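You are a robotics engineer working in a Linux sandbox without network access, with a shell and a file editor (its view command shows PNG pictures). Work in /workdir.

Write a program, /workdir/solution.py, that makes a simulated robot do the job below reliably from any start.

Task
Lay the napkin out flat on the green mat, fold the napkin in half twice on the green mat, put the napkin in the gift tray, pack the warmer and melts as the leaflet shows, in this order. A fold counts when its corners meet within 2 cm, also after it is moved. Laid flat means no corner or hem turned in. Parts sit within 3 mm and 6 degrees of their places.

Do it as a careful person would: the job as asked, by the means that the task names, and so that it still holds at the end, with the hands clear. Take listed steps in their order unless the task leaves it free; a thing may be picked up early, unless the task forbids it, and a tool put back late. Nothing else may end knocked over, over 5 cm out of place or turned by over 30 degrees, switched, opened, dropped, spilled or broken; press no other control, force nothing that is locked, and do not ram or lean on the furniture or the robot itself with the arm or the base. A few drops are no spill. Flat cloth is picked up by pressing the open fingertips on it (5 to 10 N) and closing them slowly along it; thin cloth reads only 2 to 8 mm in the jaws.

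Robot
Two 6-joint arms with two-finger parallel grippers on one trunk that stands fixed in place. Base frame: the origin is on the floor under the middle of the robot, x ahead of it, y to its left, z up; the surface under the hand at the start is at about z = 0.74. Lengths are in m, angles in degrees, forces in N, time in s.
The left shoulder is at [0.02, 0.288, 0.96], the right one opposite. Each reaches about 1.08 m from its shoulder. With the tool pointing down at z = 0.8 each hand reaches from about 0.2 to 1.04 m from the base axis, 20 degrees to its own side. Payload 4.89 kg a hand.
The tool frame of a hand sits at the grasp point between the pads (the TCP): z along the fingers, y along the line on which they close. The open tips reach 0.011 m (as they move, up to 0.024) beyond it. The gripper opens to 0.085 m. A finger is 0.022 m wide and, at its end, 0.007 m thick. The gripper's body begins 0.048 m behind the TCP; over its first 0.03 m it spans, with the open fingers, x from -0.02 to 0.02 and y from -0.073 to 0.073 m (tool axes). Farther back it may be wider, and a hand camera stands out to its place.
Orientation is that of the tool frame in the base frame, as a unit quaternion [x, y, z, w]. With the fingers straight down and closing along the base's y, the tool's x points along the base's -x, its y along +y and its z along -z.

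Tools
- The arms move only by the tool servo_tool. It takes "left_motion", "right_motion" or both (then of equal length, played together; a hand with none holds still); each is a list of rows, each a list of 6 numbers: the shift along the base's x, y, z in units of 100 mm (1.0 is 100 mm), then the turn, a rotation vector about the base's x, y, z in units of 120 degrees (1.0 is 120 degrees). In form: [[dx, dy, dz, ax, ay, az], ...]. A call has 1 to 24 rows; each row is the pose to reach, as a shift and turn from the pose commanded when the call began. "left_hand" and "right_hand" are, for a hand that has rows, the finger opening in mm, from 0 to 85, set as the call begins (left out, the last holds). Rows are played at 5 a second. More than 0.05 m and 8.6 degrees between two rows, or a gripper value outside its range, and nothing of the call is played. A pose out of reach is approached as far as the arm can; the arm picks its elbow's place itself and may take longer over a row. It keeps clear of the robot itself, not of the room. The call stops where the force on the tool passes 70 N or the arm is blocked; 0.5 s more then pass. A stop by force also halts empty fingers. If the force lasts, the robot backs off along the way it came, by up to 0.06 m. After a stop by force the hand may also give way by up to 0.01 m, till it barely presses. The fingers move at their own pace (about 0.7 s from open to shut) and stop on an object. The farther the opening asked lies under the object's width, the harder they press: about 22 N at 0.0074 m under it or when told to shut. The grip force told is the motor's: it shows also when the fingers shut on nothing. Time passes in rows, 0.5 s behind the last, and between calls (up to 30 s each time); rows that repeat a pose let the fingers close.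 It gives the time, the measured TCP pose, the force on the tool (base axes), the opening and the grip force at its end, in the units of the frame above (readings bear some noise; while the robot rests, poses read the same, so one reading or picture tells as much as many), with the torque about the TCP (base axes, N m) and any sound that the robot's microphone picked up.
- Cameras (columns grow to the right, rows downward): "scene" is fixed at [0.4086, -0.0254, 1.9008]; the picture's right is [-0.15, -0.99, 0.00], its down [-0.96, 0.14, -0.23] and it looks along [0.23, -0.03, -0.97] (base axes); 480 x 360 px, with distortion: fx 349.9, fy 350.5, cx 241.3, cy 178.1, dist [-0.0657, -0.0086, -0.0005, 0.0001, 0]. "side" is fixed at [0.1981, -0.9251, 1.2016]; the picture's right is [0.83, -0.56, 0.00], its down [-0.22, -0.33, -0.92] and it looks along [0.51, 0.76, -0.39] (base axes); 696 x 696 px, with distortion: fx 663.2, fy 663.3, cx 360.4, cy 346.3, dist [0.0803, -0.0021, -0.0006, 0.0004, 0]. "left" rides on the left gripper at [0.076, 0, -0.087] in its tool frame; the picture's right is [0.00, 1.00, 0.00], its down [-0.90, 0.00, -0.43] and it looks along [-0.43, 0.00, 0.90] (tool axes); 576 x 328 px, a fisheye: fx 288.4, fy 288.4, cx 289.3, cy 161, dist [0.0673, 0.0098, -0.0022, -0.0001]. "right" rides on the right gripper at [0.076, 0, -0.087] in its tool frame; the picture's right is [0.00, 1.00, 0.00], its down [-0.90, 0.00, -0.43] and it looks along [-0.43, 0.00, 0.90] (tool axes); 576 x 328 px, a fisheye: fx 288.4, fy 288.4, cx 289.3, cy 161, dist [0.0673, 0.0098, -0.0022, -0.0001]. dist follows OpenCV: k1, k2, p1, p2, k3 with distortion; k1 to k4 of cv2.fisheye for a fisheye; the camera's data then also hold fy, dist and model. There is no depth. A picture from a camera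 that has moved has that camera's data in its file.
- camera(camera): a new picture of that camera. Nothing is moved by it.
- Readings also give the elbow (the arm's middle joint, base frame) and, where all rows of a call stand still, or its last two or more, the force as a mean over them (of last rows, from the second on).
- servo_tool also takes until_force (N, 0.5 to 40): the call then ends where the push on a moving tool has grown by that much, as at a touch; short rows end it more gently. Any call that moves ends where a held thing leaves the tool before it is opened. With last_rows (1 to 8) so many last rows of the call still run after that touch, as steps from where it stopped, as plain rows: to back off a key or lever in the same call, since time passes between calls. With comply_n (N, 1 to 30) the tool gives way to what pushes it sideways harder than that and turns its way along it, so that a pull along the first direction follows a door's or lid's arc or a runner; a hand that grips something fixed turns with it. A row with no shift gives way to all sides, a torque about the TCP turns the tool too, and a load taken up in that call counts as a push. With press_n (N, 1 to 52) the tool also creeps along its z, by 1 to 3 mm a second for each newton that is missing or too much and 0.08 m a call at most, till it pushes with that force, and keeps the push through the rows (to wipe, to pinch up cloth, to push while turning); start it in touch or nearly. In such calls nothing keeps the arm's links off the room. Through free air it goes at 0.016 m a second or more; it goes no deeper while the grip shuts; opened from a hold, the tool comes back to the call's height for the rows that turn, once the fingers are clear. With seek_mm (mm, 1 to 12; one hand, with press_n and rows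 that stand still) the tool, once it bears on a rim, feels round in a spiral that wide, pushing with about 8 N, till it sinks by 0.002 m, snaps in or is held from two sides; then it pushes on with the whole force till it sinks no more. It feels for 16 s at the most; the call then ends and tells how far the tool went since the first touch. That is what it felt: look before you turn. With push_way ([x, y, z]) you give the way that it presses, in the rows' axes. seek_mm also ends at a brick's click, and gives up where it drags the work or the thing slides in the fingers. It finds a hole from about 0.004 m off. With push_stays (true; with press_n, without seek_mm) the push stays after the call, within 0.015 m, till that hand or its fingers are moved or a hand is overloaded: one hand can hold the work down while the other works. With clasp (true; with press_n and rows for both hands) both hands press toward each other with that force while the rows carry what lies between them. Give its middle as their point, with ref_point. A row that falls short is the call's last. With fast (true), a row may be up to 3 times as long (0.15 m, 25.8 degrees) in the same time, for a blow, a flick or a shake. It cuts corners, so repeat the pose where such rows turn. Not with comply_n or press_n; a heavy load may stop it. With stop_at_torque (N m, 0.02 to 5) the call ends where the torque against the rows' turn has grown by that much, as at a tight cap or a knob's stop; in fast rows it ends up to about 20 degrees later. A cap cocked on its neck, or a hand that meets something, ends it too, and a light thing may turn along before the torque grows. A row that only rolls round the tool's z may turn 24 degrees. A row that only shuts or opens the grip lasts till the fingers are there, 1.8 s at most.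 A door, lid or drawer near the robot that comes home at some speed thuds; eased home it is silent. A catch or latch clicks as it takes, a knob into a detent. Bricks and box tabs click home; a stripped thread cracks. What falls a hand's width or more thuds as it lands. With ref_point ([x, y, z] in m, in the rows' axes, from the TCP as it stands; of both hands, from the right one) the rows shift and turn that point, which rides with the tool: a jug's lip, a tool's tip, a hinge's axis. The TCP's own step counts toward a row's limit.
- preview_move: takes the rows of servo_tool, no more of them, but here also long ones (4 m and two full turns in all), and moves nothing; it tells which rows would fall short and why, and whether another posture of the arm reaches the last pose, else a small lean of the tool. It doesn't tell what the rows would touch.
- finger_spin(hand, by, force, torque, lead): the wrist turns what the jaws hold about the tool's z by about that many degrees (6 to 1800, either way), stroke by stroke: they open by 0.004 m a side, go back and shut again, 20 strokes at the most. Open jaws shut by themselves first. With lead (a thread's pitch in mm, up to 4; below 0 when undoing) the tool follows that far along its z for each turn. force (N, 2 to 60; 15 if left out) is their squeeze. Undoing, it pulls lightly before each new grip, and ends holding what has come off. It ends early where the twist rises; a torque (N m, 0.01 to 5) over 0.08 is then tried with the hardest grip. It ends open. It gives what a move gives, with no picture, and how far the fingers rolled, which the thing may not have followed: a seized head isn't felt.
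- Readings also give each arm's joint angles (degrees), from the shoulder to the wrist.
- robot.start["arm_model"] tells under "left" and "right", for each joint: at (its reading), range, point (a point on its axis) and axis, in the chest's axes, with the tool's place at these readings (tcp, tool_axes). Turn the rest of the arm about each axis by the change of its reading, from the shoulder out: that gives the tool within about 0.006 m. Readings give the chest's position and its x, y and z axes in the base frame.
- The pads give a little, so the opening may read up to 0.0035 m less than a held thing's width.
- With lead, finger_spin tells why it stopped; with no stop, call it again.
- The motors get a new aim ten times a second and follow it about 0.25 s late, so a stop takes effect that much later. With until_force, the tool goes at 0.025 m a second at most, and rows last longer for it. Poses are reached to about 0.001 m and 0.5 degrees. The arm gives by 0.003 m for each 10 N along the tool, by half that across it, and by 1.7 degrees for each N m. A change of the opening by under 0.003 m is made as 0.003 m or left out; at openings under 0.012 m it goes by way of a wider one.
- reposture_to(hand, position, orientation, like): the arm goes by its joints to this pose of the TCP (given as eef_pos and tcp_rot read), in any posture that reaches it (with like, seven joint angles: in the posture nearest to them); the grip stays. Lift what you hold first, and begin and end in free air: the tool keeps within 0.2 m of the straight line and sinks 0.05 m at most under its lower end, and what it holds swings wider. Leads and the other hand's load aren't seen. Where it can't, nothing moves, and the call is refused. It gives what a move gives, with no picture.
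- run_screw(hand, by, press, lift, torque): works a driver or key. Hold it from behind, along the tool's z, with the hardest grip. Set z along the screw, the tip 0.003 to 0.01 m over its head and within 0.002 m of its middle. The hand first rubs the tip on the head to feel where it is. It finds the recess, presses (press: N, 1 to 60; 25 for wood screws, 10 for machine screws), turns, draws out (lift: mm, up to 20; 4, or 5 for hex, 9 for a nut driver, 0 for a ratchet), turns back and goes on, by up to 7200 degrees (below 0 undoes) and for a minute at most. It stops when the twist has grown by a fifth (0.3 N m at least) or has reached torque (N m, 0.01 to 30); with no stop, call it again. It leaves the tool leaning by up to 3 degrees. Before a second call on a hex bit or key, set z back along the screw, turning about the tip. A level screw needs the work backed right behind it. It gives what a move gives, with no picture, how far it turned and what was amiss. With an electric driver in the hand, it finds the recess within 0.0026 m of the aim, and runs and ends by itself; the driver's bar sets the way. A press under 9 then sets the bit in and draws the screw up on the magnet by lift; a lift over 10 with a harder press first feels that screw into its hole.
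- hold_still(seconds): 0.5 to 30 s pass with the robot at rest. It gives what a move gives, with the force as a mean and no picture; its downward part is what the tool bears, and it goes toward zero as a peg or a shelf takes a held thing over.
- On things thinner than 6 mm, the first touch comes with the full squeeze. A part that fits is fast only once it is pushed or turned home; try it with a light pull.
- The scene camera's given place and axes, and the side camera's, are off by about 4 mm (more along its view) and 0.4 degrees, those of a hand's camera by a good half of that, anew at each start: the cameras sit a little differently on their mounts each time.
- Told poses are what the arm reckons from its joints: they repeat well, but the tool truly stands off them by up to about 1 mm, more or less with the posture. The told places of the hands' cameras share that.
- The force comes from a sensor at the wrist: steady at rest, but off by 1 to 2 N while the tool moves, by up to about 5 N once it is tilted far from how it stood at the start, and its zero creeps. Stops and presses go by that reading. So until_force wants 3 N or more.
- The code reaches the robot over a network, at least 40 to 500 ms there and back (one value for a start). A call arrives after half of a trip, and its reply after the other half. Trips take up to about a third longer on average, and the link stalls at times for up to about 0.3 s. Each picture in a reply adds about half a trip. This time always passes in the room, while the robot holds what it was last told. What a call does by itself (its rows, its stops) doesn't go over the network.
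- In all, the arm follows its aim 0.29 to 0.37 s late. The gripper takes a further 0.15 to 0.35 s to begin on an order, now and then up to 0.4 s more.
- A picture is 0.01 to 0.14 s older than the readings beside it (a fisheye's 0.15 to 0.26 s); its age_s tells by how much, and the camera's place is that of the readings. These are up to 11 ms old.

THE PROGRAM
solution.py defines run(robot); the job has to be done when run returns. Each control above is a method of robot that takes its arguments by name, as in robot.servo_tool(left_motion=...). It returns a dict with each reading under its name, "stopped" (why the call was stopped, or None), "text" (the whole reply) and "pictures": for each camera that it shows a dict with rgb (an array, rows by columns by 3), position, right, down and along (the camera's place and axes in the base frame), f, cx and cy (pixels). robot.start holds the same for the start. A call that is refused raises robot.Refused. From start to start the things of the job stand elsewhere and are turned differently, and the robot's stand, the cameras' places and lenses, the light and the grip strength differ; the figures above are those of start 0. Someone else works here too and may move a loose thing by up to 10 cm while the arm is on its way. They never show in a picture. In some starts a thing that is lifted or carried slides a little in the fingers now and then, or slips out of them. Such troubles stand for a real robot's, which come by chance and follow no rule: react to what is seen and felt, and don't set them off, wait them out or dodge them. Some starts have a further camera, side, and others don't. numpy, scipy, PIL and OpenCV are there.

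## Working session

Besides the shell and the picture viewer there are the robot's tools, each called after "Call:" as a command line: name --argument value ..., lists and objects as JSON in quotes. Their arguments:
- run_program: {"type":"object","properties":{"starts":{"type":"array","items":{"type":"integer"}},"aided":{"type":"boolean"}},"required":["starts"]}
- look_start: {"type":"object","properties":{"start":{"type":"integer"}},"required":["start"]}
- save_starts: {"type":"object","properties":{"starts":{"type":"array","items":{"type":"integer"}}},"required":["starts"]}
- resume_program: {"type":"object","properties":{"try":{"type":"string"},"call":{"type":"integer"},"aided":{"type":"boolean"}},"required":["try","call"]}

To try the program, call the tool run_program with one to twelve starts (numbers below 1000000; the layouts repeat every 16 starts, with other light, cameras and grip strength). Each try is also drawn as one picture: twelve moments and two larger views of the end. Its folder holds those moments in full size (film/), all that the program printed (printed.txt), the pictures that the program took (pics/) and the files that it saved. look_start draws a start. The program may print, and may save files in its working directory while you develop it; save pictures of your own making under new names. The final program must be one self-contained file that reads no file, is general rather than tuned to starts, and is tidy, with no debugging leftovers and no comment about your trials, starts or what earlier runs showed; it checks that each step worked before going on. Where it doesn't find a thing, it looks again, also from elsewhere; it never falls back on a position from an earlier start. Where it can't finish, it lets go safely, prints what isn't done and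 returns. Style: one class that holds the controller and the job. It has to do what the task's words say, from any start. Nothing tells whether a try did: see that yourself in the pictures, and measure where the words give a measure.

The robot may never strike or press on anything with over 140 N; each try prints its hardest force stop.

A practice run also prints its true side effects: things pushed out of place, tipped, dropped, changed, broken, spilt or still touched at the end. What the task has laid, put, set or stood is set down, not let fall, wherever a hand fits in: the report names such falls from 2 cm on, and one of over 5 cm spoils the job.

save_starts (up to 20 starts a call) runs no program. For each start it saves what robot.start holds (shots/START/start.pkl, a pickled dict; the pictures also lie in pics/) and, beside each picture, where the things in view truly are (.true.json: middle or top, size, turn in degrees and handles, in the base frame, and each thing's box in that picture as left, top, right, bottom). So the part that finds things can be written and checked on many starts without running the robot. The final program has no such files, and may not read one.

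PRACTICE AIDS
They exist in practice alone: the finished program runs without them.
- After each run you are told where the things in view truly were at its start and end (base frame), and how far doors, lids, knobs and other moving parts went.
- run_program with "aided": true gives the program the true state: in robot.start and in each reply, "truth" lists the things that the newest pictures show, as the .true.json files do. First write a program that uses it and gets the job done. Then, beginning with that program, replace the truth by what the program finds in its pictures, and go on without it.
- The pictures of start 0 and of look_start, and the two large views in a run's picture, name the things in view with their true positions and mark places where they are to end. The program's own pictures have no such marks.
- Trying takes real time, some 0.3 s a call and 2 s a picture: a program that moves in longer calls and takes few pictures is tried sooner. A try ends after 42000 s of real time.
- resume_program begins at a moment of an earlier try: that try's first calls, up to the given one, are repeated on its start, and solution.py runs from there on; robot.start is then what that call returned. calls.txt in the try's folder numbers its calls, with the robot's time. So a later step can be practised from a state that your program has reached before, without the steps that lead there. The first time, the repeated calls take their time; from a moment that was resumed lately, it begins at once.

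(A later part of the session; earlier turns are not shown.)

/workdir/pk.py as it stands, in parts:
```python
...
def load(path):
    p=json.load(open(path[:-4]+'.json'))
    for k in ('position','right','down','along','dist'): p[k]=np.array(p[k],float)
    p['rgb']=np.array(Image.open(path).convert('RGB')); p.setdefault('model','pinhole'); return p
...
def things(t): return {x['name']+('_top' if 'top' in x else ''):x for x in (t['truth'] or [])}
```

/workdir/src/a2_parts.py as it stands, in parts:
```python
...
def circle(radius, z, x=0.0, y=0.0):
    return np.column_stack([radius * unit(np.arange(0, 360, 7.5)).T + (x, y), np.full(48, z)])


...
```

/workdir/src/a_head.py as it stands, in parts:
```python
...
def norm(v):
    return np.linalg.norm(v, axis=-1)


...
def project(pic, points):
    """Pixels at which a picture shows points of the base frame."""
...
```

```bash
cd /workdir && cat sq.py && python3 sq.py runs/037; cat fq.py
```

```text
import re,glob,sys,numpy as np,ast
# sq.py RUN : layer offsets (rel. layer 1) through the first stow, in the napkin's frame
for d in sorted(glob.glob(sys.argv[1]+'_*')):
    L=open(d+'/log.txt').read().split('\n'); order=None; n=0; out=[]
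    for l in L:
        m=re.match(r'\[\d+s c([\d.]+)\] N\d+ (.*?) ?(area [\d.]+)? ?TRUE open (\S+) top (\S+) (\[\[.*\]\])',l)
        if not m: continue
        t=m.group(2); C=np.array(ast.literal_eval(m.group(6)))
        if t.startswith('SEEN 0'):
            i=np.argsort(C[:,0]); nn=i[:2][np.argsort(C[i[:2],1])]; fa=i[2:][np.argsort(C[i[2:],1])]; order=[fa[0],fa[1],nn[1],nn[0]]
        if order is None: continue
        if t.startswith('SEEN 2'): n+=1
        if n==1 and t.startswith(('SEEN 2','swept','swung','over','landed','unpl','stowed')):
            C=C[order]; R=(C-C[0])[1:].copy(); R[:,2]=C[1:,2]
            if not t.startswith(('SEEN','swept')): R=np.column_stack([R[:,1],-R[:,0],R[:,2]])
            D=np.linalg.norm(C[:,None]-C,axis=-1).max(); D2=np.linalg.norm((C[:,None]-C)[...,:2],axis=-1).max()
            out.append(f"  {t[:22]:22s} L1{C[0].tolist()} "+' '.join('(%3d,%3d,%2d)'%tuple(r) for r in R)+f' {D:.0f}/{D2:.0f}')
    if out: print(d[-7:],L[0].split('VAR')[-1]); print('\n'.join(out))
start64  0.033 0.056
  SEEN 2 0.1 0.2 1.3 0.6 L1[158, 30, 1] ( -6,  7, 1) ( 18, -4, 9) (-12,  9,10) 33/33
  swept 0.0059 0.0036    L1[162, 31, 1] ( -6,  7, 1) ( 19, -3, 8) (-12,  9,10) 33/33
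  swung 0.0045 0.0036    L1[-190, -21, 1] ( -9,  8, 1) ( 17,  1, 8) (-14, 11,10) 33/33
start65  0.044 0.056
  SEEN 2 0.5 0.3 0.8 1.0 L1[147, 40, 1] ( -7, 11, 2) (  4,  1,21) ( -9,  3,12) 24/15
  swept 0.0104 0.0032    L1[148, 44, 1] ( -8,  9, 3) (  3, -2,21) ( -9,  0,13) 24/16
  swung 0.0096 0.0032    L1[-184, -17, 1] ( -9, 10, 3) (  1, -5,21) (-11, -3,13) 25/18
  over                   L1[-190, -192, 1] (-13,  9, 2) (  6, -7,13) ( -9, -4, 8) 27/25
  landed                 L1[-193, -268, 19] (-15,  6,20) ( -1,-11,35) (-16, -8,33) 27/22
  unpleated              L1[-193, -274, 19] (-15,  6,21) ( -1,-11,35) (-15, -7,32) 26/22
  stowed [190. 187.] 0.0 L1[-193, -274, 19] (-15,  6,21) ( -1,-11,35) (-15, -7,32) 26/22
start66  0.033 0.076
  SEEN 2 0.7 0.2 0.8 1.1 L1[131, 46, 1] ( -5, 10, 2) ( 13,  1,14) (  2, -5, 8) 23/20
  swept 0.0044 0.0096    L1[137, 45, 1] ( -4, 10, 2) ( 15,  0,14) ( -3,  3, 8) 25/21
  swung 0.0044 0.0039    L1[-173, -29, 1] ( -4, 11, 2) ( 14,  0,14) ( -9,  7,11) 24/24
  over                   L1[-175, -213, 1] ( -1, 10, 5) ( 23, -1, 7) (  5,  8,16) 26/26
  landed                 L1[-178, -266, 19] ( -5,  9,19) ( 13, -2,38) ( -9,  8,31) 28/24
  unpleated              L1[-177, -268, 19] ( -5,  8,19) ( 13, -3,36) ( -9,  6,31) 27/24
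  stowed [169. 182.] 0.1 L1[-177, -268, 19] ( -5,  8,19) ( 13, -3,36) ( -9,  6,31) 27/24
start69  0.044 0.056
  SEEN 2 0.4 0.3 1.0 0.6 L1[131, 17, 1] ( -2,  7, 1) ( -3,  8,16) ( -1,  4,16) 17/9
  swept 0.004 0.0072     L1[131, 19, 1] ( -2,  7, 2) ( -4,  7,18) ( -4,  5,18) 19/8
  swung 0.0036 0.0032    L1[-179, -23, 1] ( -2,  7, 2) ( -3,  2,16) ( -5, -1,21) 21/9
  over                   L1[-184, -203, 1] ( -3,  6, 2) (  5,  1,13) (  7, -2,12) 16/13
  landed                 L1[-181, -262, 19] (-21,  9,21) (-25,  2,39) (-22, -1,41) 32/25
  unpleated              L1[-179, -267, 19] (-22, 10,21) (-25,  2,39) (-22, -1,40) 32/25
  stowed [161. 175.] 0.0 L1[-179, -267, 19] (-22, 10,21) (-25,  2,39) (-22, -1,40) 32/25
start70  0.033 0.076
  SEEN 2 0.3 0.3 1.2 1.1 L1[139, 26, 1] (-12,  5, 2) ( 10, -5, 3) (-11, -5,17) 25/24
  swept 0.0067 0.0087    L1[138, 22, 1] (-10,  5, 2) ( 14, -6, 3) (-10, -4,19) 29/26
  swung 0.0043 0.0064    L1[-192, -37, 1] (-12,  4, 2) ( 12, -4, 3) (-18,  1,18) 34/30
  over                   L1[-195, -218, 3] (-10,  3,16) ( 11, -6, 1) (  1,  0,36) 37/23
  landed                 L1[-196, -271, 19] (-16,  3,19) ( 12, -8,23) (-20, -2,37) 35/33
  unpleated              L1[-196, -274, 19] (-16,  3,19) ( 13, -7,23) (-19, -1,36) 35/33
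  stowed [176. 163.] 0.0 L1[-196, -274, 19] (-16,  3,19) ( 13, -7,23) (-19, -1,36) 35/33
start71  0.044 0.076
  SEEN 2 0.5 0.4 0.9 0.6 L1[135, 40, 3] ( -4, 11, 1) ( 13,  6, 4) (-17, -4,22) 36/32
  swept 0.0077 0.0099    L1[134, 46, 3] ( -5,  9, 1) ( 12,  6, 4) (-15, -6,22) 35/30
  swung 0.0048 0.0096    L1[-186, -37, 3] ( -5,  9, 1) ( 13,  5, 7) (-17, -3,22) 34/31
  over                   L1[-191, -222, 2] ( -5,  7, 5) ( 12,  6, 1) ( 11, -3,24) 27/19
  landed                 L1[-192, -272, 20] ( -4,  6,19) ( 11,  3,27) (-16, -5,39) 31/28
  unpleated              L1[-194, -281, 20] ( -3,  7,19) ( 12,  5,24) (-15, -4,40) 33/28
  stowed [182. 168.] 0.1 L1[-194, -281, 20] ( -3,  7,19) ( 12,  5,24) (-15, -4,40) 33/28
start72  0.033 0.056
  SEEN 2 0.5 0.2 0.3 0.4 L1[150, 39, 1] (  2,  7, 1) (  5,  3, 5) (-14, -8,18) 28/22
  swept 0.0091 0.0084    L1[152, 41, 1] (  2,  7, 1) (  4,  3, 5) (-14, -8,18) 28/22
  swung 0.0046 0.0049    L1[-177, -12, 1] (  1,  6, 1) (  2,  4, 3) (-24,  1,17) 30/26
  over                   L1[-178, -191, 1] (  0,  6, 1) (  2,  4, 3) (-14,  2,14) 20/16
  landed                 L1[-181, -266, 19] (  0,  4,19) (  0,  3,22) (-24,  0,35) 29/24
  unpleated              L1[-182, -273, 19] ( -1,  3,19) (  0,  2,23) (-25, -1,35) 30/25
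  stowed [169. 178.] 0.0 L1[-182, -273, 19] ( -1,  3,19) (  0,  2,23) (-25, -1,35) 30/25
start73  0.044 0.056
  SEEN 2 0.3 0.4 0.3 1.2 L1[132, 14, 1] (-10,  6, 1) ( 20, -8, 5) (  2,  0,13) 33/33
  swept 0.0088 0.0071    L1[138, 12, 1] (-10,  5, 1) ( 19,-10, 4) ( -2,  1,14) 33/33
  swung 0.008 0.0048     L1[-182, -14, 1] (-11,  6, 1) ( 16,-12, 7) (-13,  5,15) 35/34
  over                   L1[-184, -191, 1] (-15,  6, 1) ( 14,-15, 5) (-10,  3, 6) 36/36
  landed                 L1[-194, -267, 19] (-16,  1,19) ( 13,-17,25) (-16, -4,32) 35/34
  unpleated              L1[-194, -268, 19] (-16,  1,19) ( 14,-21,25) (-14, -7,31) 38/37
  stowed [181. 180.] 0.1 L1[-194, -268, 19] (-16,  1,19) ( 14,-21,25) (-14, -7,31) 38/37
start74  0.033 0.076
  SEEN 2 0.1 0.3 0.6 0.9 L1[145, 40, 1] (  0,  1, 2) ( 19,-12, 5) ( 11,-17,17) 26/23
  swept 0.0116 0.0079    L1[151, 38, 1] (  0,  1, 1) ( 19,-14, 6) ( 12,-18,15) 26/24
  swung 0.0099 0.0043    L1[-194, -44, 1] (  0,  1, 1) ( 13, -6,13) (  4, -8,16) 19/15
  over                   L1[-191, -223, 1] ( -1,  1, 4) ( 15, -4, 1) ( 15, -4,15) 21/17
  landed                 L1[-189, -271, 19] (  0,  1,19) (  9, -6,32) ( -2, -2,34) 17/12
  unpleated              L1[-183, -270, 19] ( -1,  0,20) (  8, -7,32) ( -6,  0,35) 17/16
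  stowed [172. 186.] 0.1 L1[-183, -270, 19] ( -1,  0,20) (  8, -7,32) ( -6,  0,35) 17/16
start75  0.044 0.076
  SEEN 2 0.3 0.2 0.8 0.7 L1[108, 12, 1] ( 27, 36, 2) ( 53, 24,11) ( 39, 19,11) 59/58
  swept 0.0096 0.0092    L1[109, 15, 1] ( 26, 35, 1) ( 53, 25,11) ( 41, 20,12) 59/59
  swung 0.0089 0.0036    L1[-152, -67, 1] ( 22, 39, 2) ( 48, 29,15) ( 31, 29,13) 58/56
  over                   L1[-167, -227, 1] ( 17, 24,17) ( 40, 12, 2) ( 27, 14,17) 42/42
  landed                 L1[-184, -268, 19] ( -8,  8,24) ( 18, -3,35) ( -3, -1,36) 30/28
  unpleated              L1[-184, -270, 19] ( -6,  7,23) ( 20, -6,32) ( -1, -4,36) 30/29
  stowed [157. 181.] 0.1 L1[-184, -270, 19] ( -6,  7,23) ( 20, -6,32) ( -1, -4,36) 30/29
import re,glob,sys,numpy as np,ast
# fq.py RUN : accuracy by stage, corners in layer order
for d in sorted(glob.glob(sys.argv[1]+'_*')):
    L=open(d+'/log.txt').read().split('\n'); print('==',d[-7:],L[0].split('VAR')[-1]); line=''; order=None; swept=0
    for l in L:
        m=re.match(r'\[\d+s c([\d.]+)\] N\d+ (.*?) ?(area [\d.]+)? ?TRUE open (\S+) top (\S+) (\[\[.*\]\])',l)
        if not m: continue
        t=m.group(2); C=np.array(ast.literal_eval(m.group(6))); D=np.linalg.norm(C[:,None]-C,axis=-1); D2=np.linalg.norm((C[:,None]-C)[...,:2],axis=-1)
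        f=lambda C:''.join('(%d,%d,%d)'%tuple(c) for c in C)
        if t.startswith('SEEN 0'):
            i=np.argsort(C[:,0]); n=i[:2][np.argsort(C[i[:2],1])]; fa=i[2:][np.argsort(C[i[2:],1])]; order=[fa[0],fa[1],n[1],n[0]]
            print('  flat',m.group(4),f(C[order]),[int(D2[order[k],order[(k+1)%4]]) for k in range(4)])
        elif order is None: continue
        elif t.startswith('SEEN 1'): print('  f1',f(C[order]),int(D[order[0],order[1]]),int(D[order[2],order[3]])); swept=0
        elif t.startswith('swept') and D.max()>150: print('   sw',t[6:],f(C[order[2:]]))
        elif t.startswith('SEEN 2') and not swept: print('  f2',f(C[order]),f'{D.max():.0f}/{D2.max():.0f}'); swept=1
        elif t.startswith(('swept','swung','landed','unpl','stowed')): print(f'   {t[:4]} {D.max():.0f}/{D2.max():.0f}',f(C[order]) if t.startswith('stowed') and 'not' not in t else '',end='\n' if t.startswith('stowed') else '')
```

```bash
cd /workdir && cat sidecrop.py crop.py pk.py; ls runs/037_start70 runs/037_start70/pics | head -80; grep -n "N1[0-9] \|N2[0-9] \|look" runs/037_start70/log.txt | sed -n 20,70p | cut -c1-150
```

```text
import sys,glob,json,cv2,numpy as np,fake,solution as S
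# sidecrop.py OUT cols size half index runs... : crop of the index-th side picture round the true napkin
out,cols,size,half,idx=sys.argv[1],int(sys.argv[2]),int(sys.argv[3]),float(sys.argv[4]),sys.argv[5]; ims=[]
for k in idx.split(','):
  for d in sys.argv[6:]:
    recs=[json.loads(l) for l in open(d+'/truth.txt')]; recs=[r for r in recs if r['cam']=='side']
    files=sorted(f for f in glob.glob(d+'/pics/*_side.png') if '000_' not in f)
    r,f=recs[int(k)],files[int(k)]; n=[t for t in r['truth'] if t['name']=='napkin' and 'top' not in t][0]
    C=np.array(n['own_corners']); P=C.mean(0); P[2]=(P[2]+n['top_z'])/2
    p=fake.load(f[:-4]); u=S.project(p,P); h=half*p['f']/np.linalg.norm(P-p['position']); s=size/2/h
    im=cv2.warpAffine(p['rgb'][...,::-1].copy(),np.array([[s,0,size/2-s*u[0]],[0,s,size/2-s*u[1]]]),(size,size),flags=cv2.INTER_CUBIC)
    for j,c in enumerate(S.project(p,C)): q=((c-u)*s+size/2).astype(int); cv2.circle(im,tuple(q.tolist()),2,(255,255,0),-1)
    cv2.putText(im,d.split('/')[-1].replace('_start',':'),(2,14),0,0.5,(0,255,255),1); ims.append(im)
while len(ims)%cols: ims.append(ims[0]*0)
cv2.imwrite(out,np.vstack([np.hstack(ims[k:k+cols]) for k in range(0,len(ims),cols)]))
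#!/usr/bin/env python3
# crop.py OUT cols x y z half_m size pic... : crops of pictures round a base-frame point
import sys,cv2,numpy as np,fake,solution as S
out,cols=sys.argv[1],int(sys.argv[2]); P=np.array([float(v) for v in sys.argv[3:6]]); half=float(sys.argv[6]); size=int(sys.argv[7]); ims=[]
for f in sys.argv[8:]:
    p=fake.load(f[:-4]); u=S.project(p,P); h=half*p['f']/np.linalg.norm(P-p['position']); k=size/2/h
    im=cv2.warpAffine(p['rgb'][...,::-1].copy(),np.array([[k,0,size/2-k*u[0]],[0,k,size/2-k*u[1]]]),(size,size),flags=cv2.INTER_CUBIC)
    cv2.putText(im,f.split('/')[-3].replace('_start',':')+' '+f.split('/')[-1][:-4],(2,14),0,0.5,(0,255,255),1); ims.append(im)
while len(ims)%cols: ims.append(ims[0]*0)
cv2.imwrite(out,np.vstack([np.hstack(ims[k:k+cols]) for k in range(0,len(ims),cols)]))
import numpy as np, cv2, json, glob, os
from PIL import Image
def load(path):
    p=json.load(open(path[:-4]+'.json'))
    for k in ('position','right','down','along','dist'): p[k]=np.array(p[k],float)
    p['rgb']=np.array(Image.open(path).convert('RGB')); p.setdefault('model','pinhole'); return p
def looks(run):
    T=[json.loads(l) for l in open(run+'/truth.txt')]
    fs=sorted(f for f in glob.glob(run+'/pics/*.png') if not os.path.basename(f).startswith('000'))
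    return [(f,t) for f,t in zip(fs,T)]
def things(t): return {x['name']+('_top' if 'top' in x else ''):x for x in (t['truth'] or [])}
runs/037_start70:
calls.txt
film
film.png
log.txt
n01.png
n02.png
n03.png
n04.png
n05.png
n06.png
n08.png
n11.png
n14.png
n19.png
pics
printed.txt
solution.py
truth.txt

runs/037_start70/pics:
000_left.json
000_left.png
000_right.json
000_right.png
000_scene.json
000_scene.png
000_side.json
000_side.png
004_right.json
004_right.png
008_right.json
008_right.png
012_right.json
012_right.png
016_right.json
016_right.png
019_right.json
019_right.png
024_left.json
024_left.png
028_left.json
028_left.png
032_left.json
032_left.png
035_left.json
035_left.png
038_left.json
038_left.png
040_left.json
040_left.png
054_right.json
054_right.png
061_left.json
061_left.png
073_right.json
073_right.png
075_right.json
075_right.png
088_right.json
088_right.png
091_right.json
091_right.png
098_side.json
098_side.png
109_left.json
109_left.png
111_left.json
111_left.png
112_right.json
112_right.png
121_side.json
121_side.png
127_left.json
127_left.png
129_left.json
129_left.png
130_right.json
130_right.png
135_left.json
99:[1767s c164.0]    look left 20
100:[1769s c164.0]    look right 21
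108:[2026s c177.6]    look side 22
109:[2026s c177.6] N10 hang 0.2989386068920626  TRUE open 0.07 top 0.942 [[145, 93, 36], [-186, 80, 36], [-195, 85, 39], [135, 89, 34]]
114:[2104s c187.7]    look left 23
115:[2104s c187.7] N11 SEEN 1 0.2 0.2 0.2 0.5 [165 336 161 339] 0.008 area 0.0573 TRUE open 0.51 top 0.752 [[150, 14, 2], [-187, 21, 1], [-193, 23, 4]
117:[2113s c191.2]    look left 24
118:[2114s c191.2]    look right 25
119:[2114s c191.2] N12 ends [[-192.5, 23.0], [-194.0, -142.0], [-192.3, 21.7], [-191.3, -140.3]]  TRUE open 0.51 top 0.752 [[150, 14, 2], [-187, 21, 1
124:[2185s c197.2]    look left 26
125:[2188s c197.2]    look right 27
126:[2188s c197.2] N13 swept 0.0023 0.0032  TRUE open 0.46 top 0.766 [[145, 19, 2], [-165, 12, 1], [-159, 7, 23], [133, 26, 1]]
130:[2226s c199.3]    look left 28
131:[2226s c199.3] N14 lifted area 0.0280 TRUE open 0.34 top 0.861 [[145, 19, 2], [-73, 8, 85], [-69, 8, 117], [133, 26, 1]]
133:[2272s c201.6]    look left 29
134:[2278s c201.6]    look right 30
135:[2278s c201.6] N15 ends [[146.5, 11.0], [142.0, -149.5], [142.9, 23.7], [139.8, -138.2]]  TRUE open 0.26 top 0.84 [[145, 19, 2], [58, -1, 65], [63
137:[2302s c203.2]    look left 31
138:[2306s c203.2]    look right 32
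139:[2306s c203.2] N16 ends [[142.9, 23.7], [139.8, -138.2], [142.6, 24.0], [140.0, -136.5]]  TRUE open 0.25 top 0.8 [[146, 19, 2], [86, 10, 24], [90,
142:[2360s c206.5]    look left 33
143:[2362s c206.5]    look right 34
144:[2362s c206.5] N17 opened  TRUE open 0.25 top 0.763 [[138, 26, 2], [79, 5, 8], [131, 22, 22], [127, 31, 1]]
150:[2441s c214.2]    look left 35
151:[2444s c214.2]    look right 36
152:[2444s c214.2] N18 stroked  TRUE open 0.25 top 0.764 [[139, 26, 0], [128, 23, 8], [149, 20, 2], [127, 31, 1]]
155:[2469s c219.6]    look left 37
156:[2469s c219.6] N19 SEEN 2 0.3 0.3 1.2 1.1 [164 162 149 171] 0.011 area 0.0282 TRUE open 0.26 top 0.765 [[139, 26, 1], [128, 21, 17], [149, 21, 3],
159:[2478s c222.2]    look right 38
162:[2491s c226.2]    look right 39
165:[2501s c229.9]    look left 40
166:[2503s c229.9]    look right 41
167:[2503s c229.9] N20 ends [[-24.5, 15.5], [-6.5, -148.0], [-28.6, 20.7], [-11.0, -145.1]]  TRUE open 0.26 top 0.765 [[139, 26, 1], [128, 21, 17], [1
176:[2750s c242.6]    look left 42
177:[2754s c242.6]    look right 43
178:[2754s c242.6] N21 swept 0.0067 0.0087  TRUE open 0.16 top 0.784 [[138, 22, 1], [128, 18, 19], [152, 16, 3], [128, 27, 2]]
182:[2864s c247.0]    look side 44
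183:[2864s c247.0] N22 swung 0.0043 0.0064  TRUE open 0.17 top 0.79 [[-192, -37, 1], [-193, -55, 18], [-188, -25, 3], [-196, -49, 2]]
185:[2931s c249.8]    look side 45
186:[2931s c249.8] N23 over  TRUE open 0.14 top 0.838 [[-195, -218, 3], [-195, -217, 36], [-189, -207, 1], [-198, -228, 16]]
188:[2986s c252.1]    look left 46
189:[2990s c252.1]    look right 47
190:[2994s c252.1]    look side 48
191:[2994s c252.1] N24 landed  TRUE open 0.17 top 0.809 [[-196, -271, 19], [-194, -291, 37], [-188, -259, 23], [-199, -287, 19]]
194:[3038s c255.7]    look left 49
195:[3040s c255.7]    look right 50
196:[3040s c255.7] N25 unpleated  TRUE open 0.22 top 0.79 [[-196, -274, 19], [-195, -293, 36], [-189, -261, 23], [-199, -290, 19]]
201:[3072s c268.0]    look right 51
202:[3073s c268.0]    look side 52
203:[3073s c268.0] N26 stowed [176. 163.] 0.098  TRUE open 0.22 top 0.79 [[-196, -274, 19], [-195, -293, 36], [-189, -261, 23], [-199, -290, 19]]
206:[3081s c271.1]    look right 53
```

```bash
cd /workdir && cat > cc.py <<'E'
import sys,re,json,cv2,numpy as np,pk,solution as S
# cc.py OUT size half 'note:cam,note:cam' runs... : crops round the true corners (layers 3,4) at the picture last taken by cam before each note
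out,size,half=sys.argv[1],int(sys.argv[2]),float(sys.argv[3]); rows=[]
for d in sys.argv[5:]:
    looks=pk.looks(d); L=open(d+'/log.txt').read().split('\n'); row=[]
    for spec in sys.argv[4].split(','):
        key,cam,*nth=spec.split(':'); nth=int(nth[0]) if nth else 0; last={}; got=[]; order=None
        for l in L:
            m=re.search(r'look (\w+) (\d+)',l)
            if m: last[m.group(1)]=int(m.group(2))
            m=re.match(r'\[\d+s c[\d.]+\] N\d+ (.*)',l)
            if m and m.group(1).startswith('SEEN 0'):
                C=np.array(eval(l[l.index('[[',l.index('TRUE')):])); i=np.argsort(C[:,0]); n=i[:2][np.argsort(C[i[:2],1])]; fa=i[2:][np.argsort(C[i[2:],1])]; order=[fa[0],fa[1],n[1],n[0]]
            if m and m.group(1).startswith(key) and cam in last and order: got.append((last[cam],order))
        if len(got)<=nth: row.append(np.zeros((size,size,3),np.uint8)); continue
        f,t=looks[got[nth][0]-1]; p=pk.load(f); th=pk.things(t)
        if 'napkin' not in th: row.append(np.zeros((size,size,3),np.uint8)); continue
        C=np.array(th['napkin']['own_corners'])[got[nth][1]]; P=C[2:].mean(0)
        if cam=='left' and key in('swept','opened','stroked','landed'): P=P+[0,-0.02,0]
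        u=S.project(p,P); h=half*p['f']/np.linalg.norm(P-p['position']); s=size/2/h
        im=cv2.warpAffine(p['rgb'][...,::-1].copy(),np.array([[s,0,size/2-s*u[0]],[0,s,size/2-s*u[1]]]),(size,size),flags=cv2.INTER_CUBIC)
        for j,c in enumerate(S.project(p,C)):
            q=((c-u)*s+size/2).astype(int); cv2.circle(im,tuple(q.tolist()),2,(255,255,0),-1); cv2.putText(im,str(j+1),(int(q[0])+3,int(q[1])-2),0,0.4,(255,0,0),1)
        cv2.putText(im,d[-2:]+' '+key,(2,14),0,0.5,(0,255,255),1); row.append(im)
    rows.append(np.hstack(row))
cv2.imwrite(out,np.vstack(rows))
E
python3 cc.py v/a.png 280 0.06 'swept:left,ends:left:2,opened:left,stroked:left,SEEN 2:left' runs/037_start{70,71,72,73,74}
```

```text
(no output)
```

View /workdir/v/a.png

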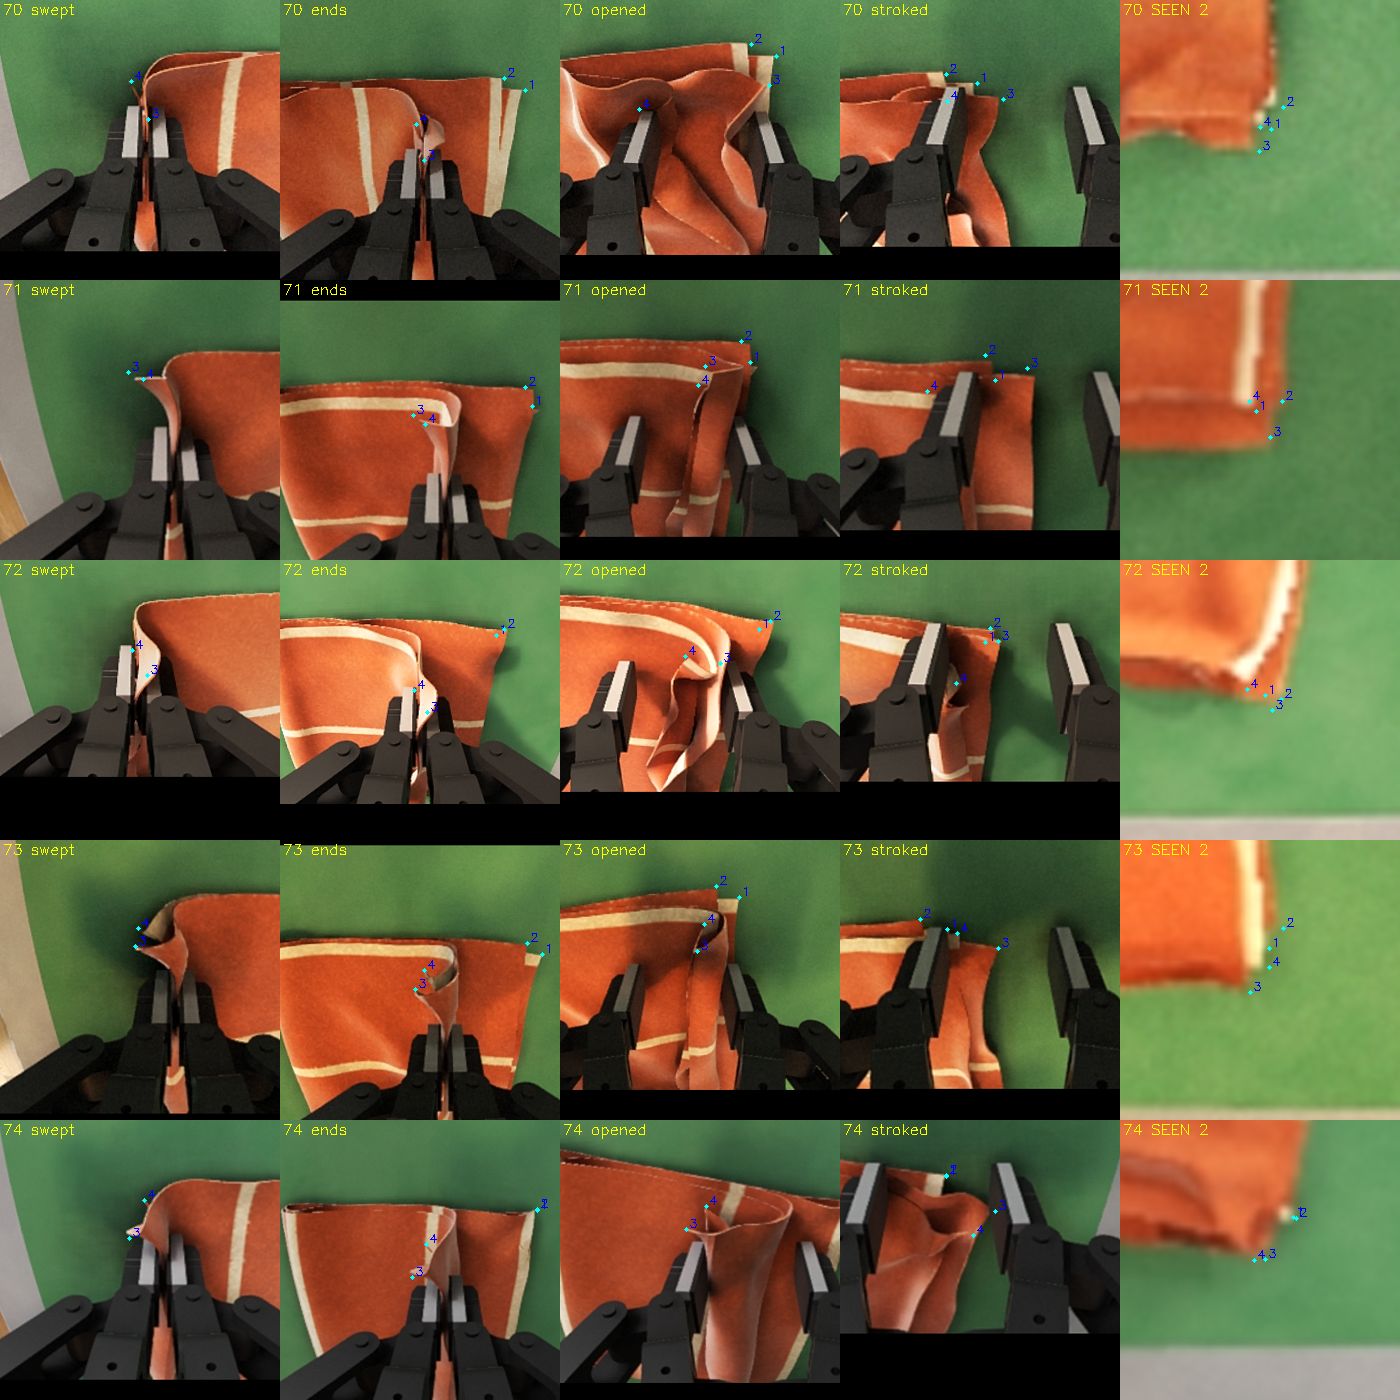

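```bash
cd /workdir && ls runs | tr '\n' ' ' | cut -c1-1800; echo; for d in runs/010_* runs/011_*; do echo "== $d"; grep " N[0-9]* " $d/log.txt | sed -n '/flat\|fold\|hang\|drape\|pinch/p' | tail -9 | sed 's/area [0-9.]* //; s/^\[[0-9]*s //' | cut -c1-170; done | head -130
```

```text
002_start0 003_start0 003_start1 003_start10 003_start14 003_start3 003_start8 004_start0 004_start1 004_start11 004_start12 004_start15 004_start2 004_start3 004_start4 004_start5 004_start6 004_start7 004_start9 005_start1 006_start1 007_start1 008_start0 008_start1 008_start12 008_start13 008_start14 008_start2 008_start3 008_start4 008_start5 008_start6 008_start7 008_start8 009_start1 010_start1 011_start0 011_start1 011_start10 011_start11 011_start2 011_start3 011_start4 011_start5 011_start6 011_start7 011_start8 011_start9 012_start8 013_start8 014_start8 015_start8 016_start8 017_start8 018_start8 019_start8 020_start8 021_start8 022_start8 023_start8 024_start8 025_start8 026_start8 027_start1 028_start0 028_start12 028_start2 028_start5 029_start1 029_start11 029_start14 029_start15 029_start18 029_start21 029_start4 029_start6 029_start7 029_start9 030_start8 031_start1 031_start4 031_start5 032_start12 032_start3 033_start32 033_start33 033_start34 033_start35 033_start36 033_start37 033_start38 033_start39 033_start40 033_start43 033_start45 033_start46 034_start52 034_start53 034_start54 034_start55 034_start56 034_start57 034_start58 034_start59 034_start60 034_start61 034_start62 034_start63 035_start0 035_start1 035_start12 035_start3 035_start4 035_start5 036_start18 036_start22 036_start34 036_start38 036_start50 036_start54 037_start64 037_start65 037_start66 037_start67 037_start68 037_start69 037_start70 037_start71 037_start72 037_start73 037_start74 037_start75 

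== runs/010_start1
c135.2] N1 flat TRUE open 0.93 top 0.756 [[126, 146, 1], [127, -186, 3], [-196, -189, 5], [-201, 140, 1]]
c155.9] N3 hang  TRUE open 0.11 top 0.943 [[148, 111, 61], [143, 108, 37], [-175, 126, 35], [-169, 130, 35]]
c168.6] N6 fold1 TRUE open 0.5 top 0.758 [[156, 50, 2], [138, 42, 1], [-178, 53, 1], [-174, 59, 1]]
c188.4] N8 hang  TRUE open 0.05 top 0.944 [[-213, 48, 44], [-215, 33, 45], [-220, 52, 35], [-225, 54, 39]]
c200.7] N11 fold2 TRUE open 0.26 top 0.757 [[-114, 56, 4], [-117, 35, 2], [-134, 54, 4], [-132, 55, 4]]
c213.1] N12 hang  TRUE open 0.05 top 0.963 [[-282, -279, 63], [-285, -292, 64], [-291, -276, 53], [-295, -273, 59]]
== runs/011_start0
c1.8] N1 flat 0 5.0 2.3 6.3 7.1 [105 148  99 209] 0.045 TRUE open 0.22 top 0.798 [[-127, 6, 4], [-82, -119, 1], [-72, -74, 58], [84, -93, 1]]
c110.6] N7 hang span 0.300  TRUE open 0.16 top 1.095 [[-49, 169, 355], [5, -86, 161], [-78, -176, 250], [-28, 5, 77]]
c127.5] N8 flat 0 2.9 2.8 5.8 0.2 [380  50 325 305] 0.028 TRUE open 0.53 top 0.763 [[-181, 208, 6], [12, -60, 4], [-171, -189, 1], [68, 18, 1]]
c193.3] N12 hang span 0.272  TRUE open 0.1 top 1.102 [[-50, 168, 346], [-35, 136, 92], [-27, -111, 31], [-51, -132, 316]]
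c208.9] N13 flat 0 1.5 0.4 0.6 1.8 [306 324 272 312] 0.038 TRUE open 0.87 top 0.759 [[-205, 184, 6], [53, 123, 1], [137, -133, 1], [-196, -126, 1]]
c227.3] N14 hang span 0.300  TRUE open 0.17 top 1.087 [[-222, 145, 1], [12, 196, 58], [-11, 170, 347], [-27, 126, 49]]
c246.1] N15 flat 0 3.6 0.7 5.6 4.0 [154 311  37 352] 0.019 TRUE open 0.31 top 0.764 [[-276, 204, -68], [-191, 126, 3], [128, 182, 9], [-192, 139, 1]]
c312.3] N19 hang span 0.263  TRUE open 0.11 top 1.091 [[6, -116, 32], [-39, -133, 322], [-61, 146, 344], [18, 144, 77]]
c327.7] N20 flat 0 1.1 0.5 0.3 0.4 [310 325 319 258] 0.035 TRUE open 0.81 top 0.769 [[152, -105, 9], [-172, -131, 2], [-192, 183, 1], [73, 211, 1]]
== runs/011_start1
c261.2] N17 hang span 0.269  TRUE open 0.13 top 1.106 [[-3, -117, 38], [-63, 111, 93], [-54, 154, 357], [-50, -143, 348]]
c274.1] N18 flat 0 1.6 0.5 0.9 2.0 [312 318 263 313] 0.046 TRUE open 0.88 top 0.764 [[116, -128, 8], [40, 95, 1], [-212, 183, 6], [-207, -128, 10]]
c304.6] N19 hang span 0.257  TRUE open 0.13 top 1.094 [[-13, 159, 352], [-23, 151, 46], [-28, -142, 31], [-15, -144, 336]]
c318.8] N20 flat 1 0.7 0.2 0.7 0.7 [321 318 309 332] 0.013 TRUE open 0.92 top 0.758 [[135, 159, 18], [-186, 138, 1], [-174, -183, 7], [134, -154, 1]]
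c340.2] N21 hang 0.305  TRUE open 0.06 top 0.945 [[131, 167, 41], [-196, 129, 39], [-198, 125, 43], [121, 141, 39]]
c350.0] N22 fold1 True [165 336 164 341] 0.008 TRUE open 0.5 top 0.767 [[132, 52, 27], [-197, 50, 7], [-198, 46, 1], [116, 48, 10]]
c368.6] N23 hang 0.125  TRUE open 0.06 top 0.946 [[-192, 62, 60], [-223, 45, 38], [-220, 42, 24], [-204, 54, 60]]
c378.6] N24 fold2 True [159 173 159 185] 0.019 TRUE open 0.28 top 0.764 [[-97, 65, 1], [-132, 49, 7], [-141, 44, 1], [-110, 53, 7]]
c391.7] N25 hang  TRUE open 0.06 top 0.976 [[-257, -267, 80], [-281, -280, 70], [-285, -288, 49], [-273, -270, 80]]
== runs/011_start10
c1.7] N1 flat 0 6.5 7.4 2.6 2.4 [117 131 161 194] 0.035 TRUE open 0.2 top 0.807 [[-130, 27, 9], [-43, -49, 1], [-78, -8, 40], [32, 157, 9]]
c65.0] N5 hang span 0.296  TRUE open 0.12 top 1.09 [[-47, -165, 340], [-4, -159, 56], [-32, 162, 67], [-55, 141, 328]]
c78.0] N6 flat 1 0.3 0.3 0.2 0.3 [314 326 330 317] 0.008 TRUE open 0.94 top 0.753 [[-187, -147, 1], [141, -130, 4], [112, 200, 10], [-207, 170, 1]]
c92.7] N7 hang 0.302  TRUE open 0.06 top 0.943 [[-187, 127, 40], [139, 123, 35], [144, 146, 40], [-186, 139, 40]]
c102.1] N8 fold1 True [153 339 162 329] 0.008 TRUE open 0.48 top 0.755 [[-187, 50, 4], [145, 49, 1], [143, 51, 11], [-188, 54, 4]]
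c121.5] N9 hang 0.126  TRUE open 0.06 top 0.946 [[-324, 55, 35], [-316, 55, 36], [-296, 73, 64], [-326, 53, 38]]
c132.1] N10 fold2 True [160 164 165 171] 0.025 TRUE open 0.28 top 0.758 [[-128, 57, 5], [-126, 56, 1], [-90, 83, 1], [-128, 54, 6]]
== runs/011_start11
c1.9] N1 flat 0 4.9 2.9 1.6 1.9 [ 82 201 120 216] 0.064 TRUE open 0.25 top 0.802 [[-133, -7, 4], [-75, -76, 1], [-50, -83, 17], [73, 80, 17]]
c59.2] N6 flat 0 4.3 2.2 2.7 2.3 [407 205 293  30] 0.057 TRUE open 0.44 top 0.78 [[-66, -91, 1], [-177, -116, 1], [26, -148, 1], [140, 136, 14]]
== runs/011_start2
c218.6] N14 hang span 0.241  TRUE open 0.12 top 1.105 [[-53, 133, 350], [-51, -134, 355], [-21, -143, 54], [-72, 152, 103]]
c234.7] N15 flat 0 1.6 0.8 0.3 3.5 [296 319 279 237] 0.043 TRUE open 0.7 top 0.77 [[-191, 172, 21], [-201, -126, 3], [119, -146, 8], [16, 153, 1]]
c249.8] N16 hang span 0.279  TRUE open 0.1 top 1.099 [[-61, -162, 49], [-21, -145, 359], [-9, 158, 343], [-59, 154, 52]]
c269.3] N17 flat 1 0.2 0.4 0.5 0.3 [327 324 315 323] 0.011 TRUE open 0.93 top 0.754 [[-177, -183, 1], [151, -155, 1], [137, 163, 9], [-188, 146, 1]]
c286.0] N18 hang 0.289  TRUE open 0.09 top 0.939 [[-190, 143, 37], [135, 113, 40], [149, 118, 49], [-182, 140, 32]]
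c295.3] N19 fold1 True [164 333 157 330] 0.011 TRUE open 0.5 top 0.754 [[-182, 49, 5], [146, 27, 1], [159, 22, 5], [-174, 58, 4]]
c314.9] N20 hang 0.125  TRUE open 0.08 top 0.943 [[-293, -30, -19], [-283, -36, -1], [-284, 40, 37], [-318, 55, 40]]
c325.4] N21 fold2 False [201 181 168 165] 0.054 TRUE open 0.33 top 0.768 [[-188, -46, 4], [-168, -47, 1], [-122, 39, 1], [-131, 55, 1]]
c337.8] N22 hang  TRUE open 0.09 top 0.974 [[-275, -420, 7], [-254, -393, 23], [-252, -285, 64], [-271, -290, 61]]
== runs/011_start3
c1.8] N1 flat 0 3.3 2.0 1.1 2.5 [ 88 160 135 145] 0.027 TRUE open 0.17 top 0.806 [[-87, 100, 13], [-60, 2, 1], [-89, 26, 31], [59, 15, 39]]
c112.1] N7 hang span 0.282  TRUE open 0.09 top 1.091 [[-46, 156, 342], [-48, -152, 332], [-21, -165, 20], [-52, 147, 37]]
c125.2] N8 flat 1 0.2 0.2 0.3 0.4 [318 333 331 323] 0.008 TRUE open 0.94 top 0.75 [[-195, 175, 1], [-180, -145, 2], [151, -146, 4], [130, 187, 1]]
c144.4] N9 hang 0.299  TRUE open 0.07 top 0.942 [[-194, 127, 39], [-185, 126, 35], [146, 127, 34], [134, 133, 34]]
c154.6] N10 fold1 True [162 342 162 339] 0.007 TRUE open 0.49 top 0.754 [[-194, 54, 2], [-187, 52, 1], [147, 50, 1], [134, 57, 1]]
c174.0] N11 hang 0.123  TRUE open 0.07 top 0.945 [[-324, 41, 40], [-324, 23, 29], [-316, 51, 36], [-313, 60, 53]]
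c185.3] N12 fold2 True [177 156 162 173] 0.011 TRUE open 0.27 top 0.767 [[-125, 42, 5], [-133, 27, 1], [-125, 52, 1], [-103, 62, 1]]
c201.7] N13 hang  TRUE open 0.06 top 0.975 [[-285, -298, 66], [-283, -305, 61], [-274, -265, 59], [-273, -269, 62]]
== runs/011_start4
c139.9] N7 hang span 0.289  TRUE open 0.12 top 1.09 [[-40, -161, 339], [-52, 161, 349], [-42, 171, 57], [-18, -150, 51]]
c160.3] N8 flat 0 1.5 0.4 0.4 0.2 [326 318 329 311] 0.019 TRUE open 0.94 top 0.755 [[-192, -131, 2], [-199, 196, 2], [116, 205, 1], [130, -128, 5]]
c181.5] N9 hang span 0.285  TRUE open 0.12 top 1.083 [[-15, -163, 340], [-42, -172, 52], [-26, 144, 27], [-7, 150, 332]]
c198.6] N10 flat 1 0.3 0.2 0.2 0.6 [335 327 320 324] 0.013 TRUE open 0.95 top 0.756 [[137, -161, 1], [-193, -164, 1], [-186, 172, 1], [139, 160, 9]]
c218.9] N11 hang 0.299  TRUE open 0.1 top 0.941 [[140, 137, 32], [-189, 159, 37], [-189, 166, 36], [140, 137, 34]]
c230.4] N12 fold1 True [170 330 167 332] 0.006 TRUE open 0.5 top 0.753 [[143, 54, 3], [-193, 54, 1], [-190, 59, 2], [144, 56, 8]]
c252.9] N13 hang 0.129  TRUE open 0.07 top 0.947 [[-195, 57, 35], [-224, 60, 35], [-229, 61, 41], [-194, 64, 47]]
c264.4] N14 fold2 True [167 167 165 174] 0.008 TRUE open 0.26 top 0.767 [[-125, 61, 1], [-131, 63, 2], [-127, 65, 3], [-98, 71, 1]]
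c280.3] N15 hang  TRUE open 0.06 top 0.977 [[-273, -261, 60], [-298, -257, 79], [-312, -252, 100], [-269, -257, 75]]
== runs/011_start5
c1.5] N1 flat 0 3.3 5.1 1.7 1.6 [101 122 184 205] 0.031 TRUE open 0.21 top 0.806 [[-140, 59, 2], [-86, -35, 1], [-113, -4, 20], [89, -8, 1]]
c164.7] N11 hang span 0.278  TRUE open 0.11 top 1.09 [[-15, 78, 39], [-52, 153, 348], [-48, -158, 336], [-13, -163, 39]]
c177.5] N12 flat 0 0.3 0.3 0.2 0.4 [299 329 302 333] 0.007 TRUE open 0.88 top 0.753 [[132, 126, 4], [-199, 152, 4], [-202, -132, 1], [127, -150, 6]]
c193.0] N13 hang span 0.287  TRUE open 0.12 top 1.086 [[-53, 142, 30], [-66, -182, 57], [-7, -153, 334], [-9, 155, 346]]
c207.0] N14 flat 1 0.1 0.4 0.2 0.2 [335 311 320 327] 0.009 TRUE open 0.94 top 0.759 [[-190, 163, 3], [-170, -172, 19], [142, -163, 1], [141, 161, 3]]
== runs/011_start6
c1.8] N1 flat 0 2.1 8.6 1.8 2.5 [ 96 151 137 227] 0.042 TRUE open 0.22 top 0.81 [[-84, -24, 1], [-10, -107, 1], [-11, -72, 53], [145, 2, 2]]
c164.6] N11 hang span 0.282  TRUE open 0.11 top 1.098 [[-5, -144, 31], [-32, 165, 54], [-48, 158, 358], [-46, -159, 339]]
c180.1] N12 flat 1 0.5 0.1 0.2 0.3 [314 315 328 320] 0.014 TRUE open 0.92 top 0.755 [[129, -157, 4], [127, 170, 12], [-201, 174, 10], [-194, -141, 3]]
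c202.5] N13 hang 0.306  TRUE open 0.1 top 0.943 [[151, 126, 39], [144, 152, 40], [-187, 163, 41], [-176, 137, 37]]
c212.2] N14 fold1 True [162 332 161 333] 0.007 TRUE open 0.5 top 0.756 [[157, 48, 1], [148, 46, 13], [-185, 57, 10], [-180, 56, 3]]
c232.4] N15 hang 0.130  TRUE open 0.09 top 0.942 [[-317, -30, -22], [-305, 53, 36], [-333, 45, 37], [-329, -25, 2]]
c243.3] N16 fold2 False [200 172 169 155] 0.059 TRUE open 0.32 top 0.768 [[-188, -29, 3], [-119, 68, 1], [-131, 44, 8], [-165, -28, 9]]
c256.2] N17 hang  TRUE open 0.1 top 0.972 [[-288, -358, 8], [-265, -277, 57], [-308, -321, 72], [-283, -415, 33]]
== runs/011_start7
c70.9] N5 hang span 0.300  TRUE open 0.12 top 1.09 [[-70, 149, 79], [-10, -144, 46], [-51, -170, 342], [-50, 156, 325]]
c81.9] N6 flat 0 1.3 0.5 0.5 0.1 [314 329 333 306] 0.019 TRUE open 0.91 top 0.762 [[106, 205, 1], [132, -128, 4], [-197, -148, 3], [-200, 163, 1]]
c115.8] N7 hang span 0.283  TRUE open 0.11 top 1.088 [[-10, 161, 340], [0, -161, 348], [-18, -149, 23], [-73, 174, 65]]
c130.2] N8 flat 1 0.4 0.2 0.4 0.4 [334 338 331 322] 0.009 TRUE open 0.96 top 0.752 [[136, 166, 5], [166, -158, 8], [-165, -195, 1], [-187, 140, 1]]
c144.1] N9 hang 0.300  TRUE open 0.08 top 0.943 [[138, 133, 33], [133, 127, 36], [-196, 142, 36], [-191, 145, 37]]
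c154.1] N10 fold1 True [167 344 167 330] 0.009 TRUE open 0.5 top 0.755 [[135, 55, 3], [133, 47, 1], [-204, 39, 1], [-196, 48, 1]]
c171.3] N11 hang 0.118  TRUE open 0.06 top 0.94 [[-289, 55, 35], [-296, 45, 31], [-306, 46, 29], [-318, 49, 39]]
c182.4] N12 fold2 True [168 167 170 161] 0.007 TRUE open 0.26 top 0.764 [[-119, 54, 1], [-124, 44, 3], [-126, 46, 5], [-118, 51, 5]]
c196.2] N13 hang  TRUE open 0.06 top 0.974 [[-266, -270, 57], [-269, -277, 57], [-274, -278, 77], [-287, -280, 84]]
== runs/011_start8
c1.7] N1 flat 0 2.2 1.1 1.4 2.3 [121 131 193 186] 0.023 TRUE open 0.21 top 0.819 [[-71, -61, 2], [-22, -153, 1], [-27, -124, 4], [68, 71, 14]]
c67.2] N5 hang span 0.274  TRUE open 0.18 top 1.115 [[-48, -154, 340], [6, -160, 57], [-6, 155, 71], [-36, 143, 375]]
c81.9] N6 flat 1 0.4 0.5 0.6 0.3 [318 321 327 321] 0.009 TRUE open 0.95 top 0.753 [[-195, -131, 1], [130, -133, 2], [125, 196, 1], [-198, 194, 1]]
c101.9] N7 hang 0.296  TRUE open 0.06 top 0.943 [[-186, 128, 37], [143, 126, 37], [142, 136, 34], [-187, 140, 36]]
c112.4] N8 fold1 True [165 339 165 327] 0.006 TRUE open 0.5 top 0.753 [[-186, 50, 4], [146, 50, 1], [144, 57, 1], [-186, 54, 5]]
c133.8] N9 hang 0.133  TRUE open 0.08 top 0.945 [[-219, 51, 36], [-204, 36, 28], [-195, 54, 41], [-223, 48, 41]]
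c144.4] N10 fold2 True [164 170 170 170] 0.008 TRUE open 0.26 top 0.766 [[-132, 52, 4], [-133, 33, 1], [-113, 52, 1], [-130, 52, 5]]
c158.2] N11 hang  TRUE open 0.05 top 0.978 [[-294, -277, 75], [-280, -292, 69], [-271, -278, 71], [-300, -277, 80]]
== runs/011_start9
c189.4] N13 hang span 0.287  TRUE open 0.17 top 1.095 [[-40, 152, 355], [-34, -157, 311], [10, -189, 89], [3, 136, 68]]
c200.6] N14 flat 0 0.3 1.2 0.1 0.3 [320 275 325 318] 0.009 TRUE open 0.88 top 0.766 [[-198, 171, 18], [-157, -133, 4], [91, -175, 5], [120, 155, 1]]
c219.1] N15 hang span 0.286  TRUE open 0.17 top 1.086 [[-85, 123, 46], [-59, -185, 76], [-11, -142, 336], [-10, 154, 331]]
c235.5] N16 flat 1 0.5 0.4 0.5 0.3 [330 327 316 314] 0.011 TRUE open 0.96 top 0.757 [[-180, 155, 17], [-190, -172, 1], [141, -164, 1], [139, 155, 1]]
c251.9] N17 hang 0.283  TRUE open 0.1 top 0.94 [[-179, 163, 41], [-181, 148, 40], [139, 130, 42], [137, 126, 48]]
c261.6] N18 fold1 True [158 327 156 329] 0.011 TRUE open 0.5 top 0.759 [[-178, 54, 19], [-188, 53, 7], [144, 43, 7], [145, 34, 2]]
c279.3] N19 hang 0.127  TRUE open 0.07 top 0.945 [[-229, 75, 68], [-223, 58, 46], [-196, 60, 45], [-206, 50, 41]]
c288.9] N20 fold2 True [152 168 152 167] 0.014 TRUE open 0.26 top 0.766 [[-107, 70, 18], [-126, 58, 15], [-117, 59, 1], [-117, 50, 1]]
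c302.0] N21 hang  TRUE open 0.06 top 0.974 [[-294, -278, 90], [-287, -292, 66], [-269, -288, 60], [-275, -296, 58]]
```

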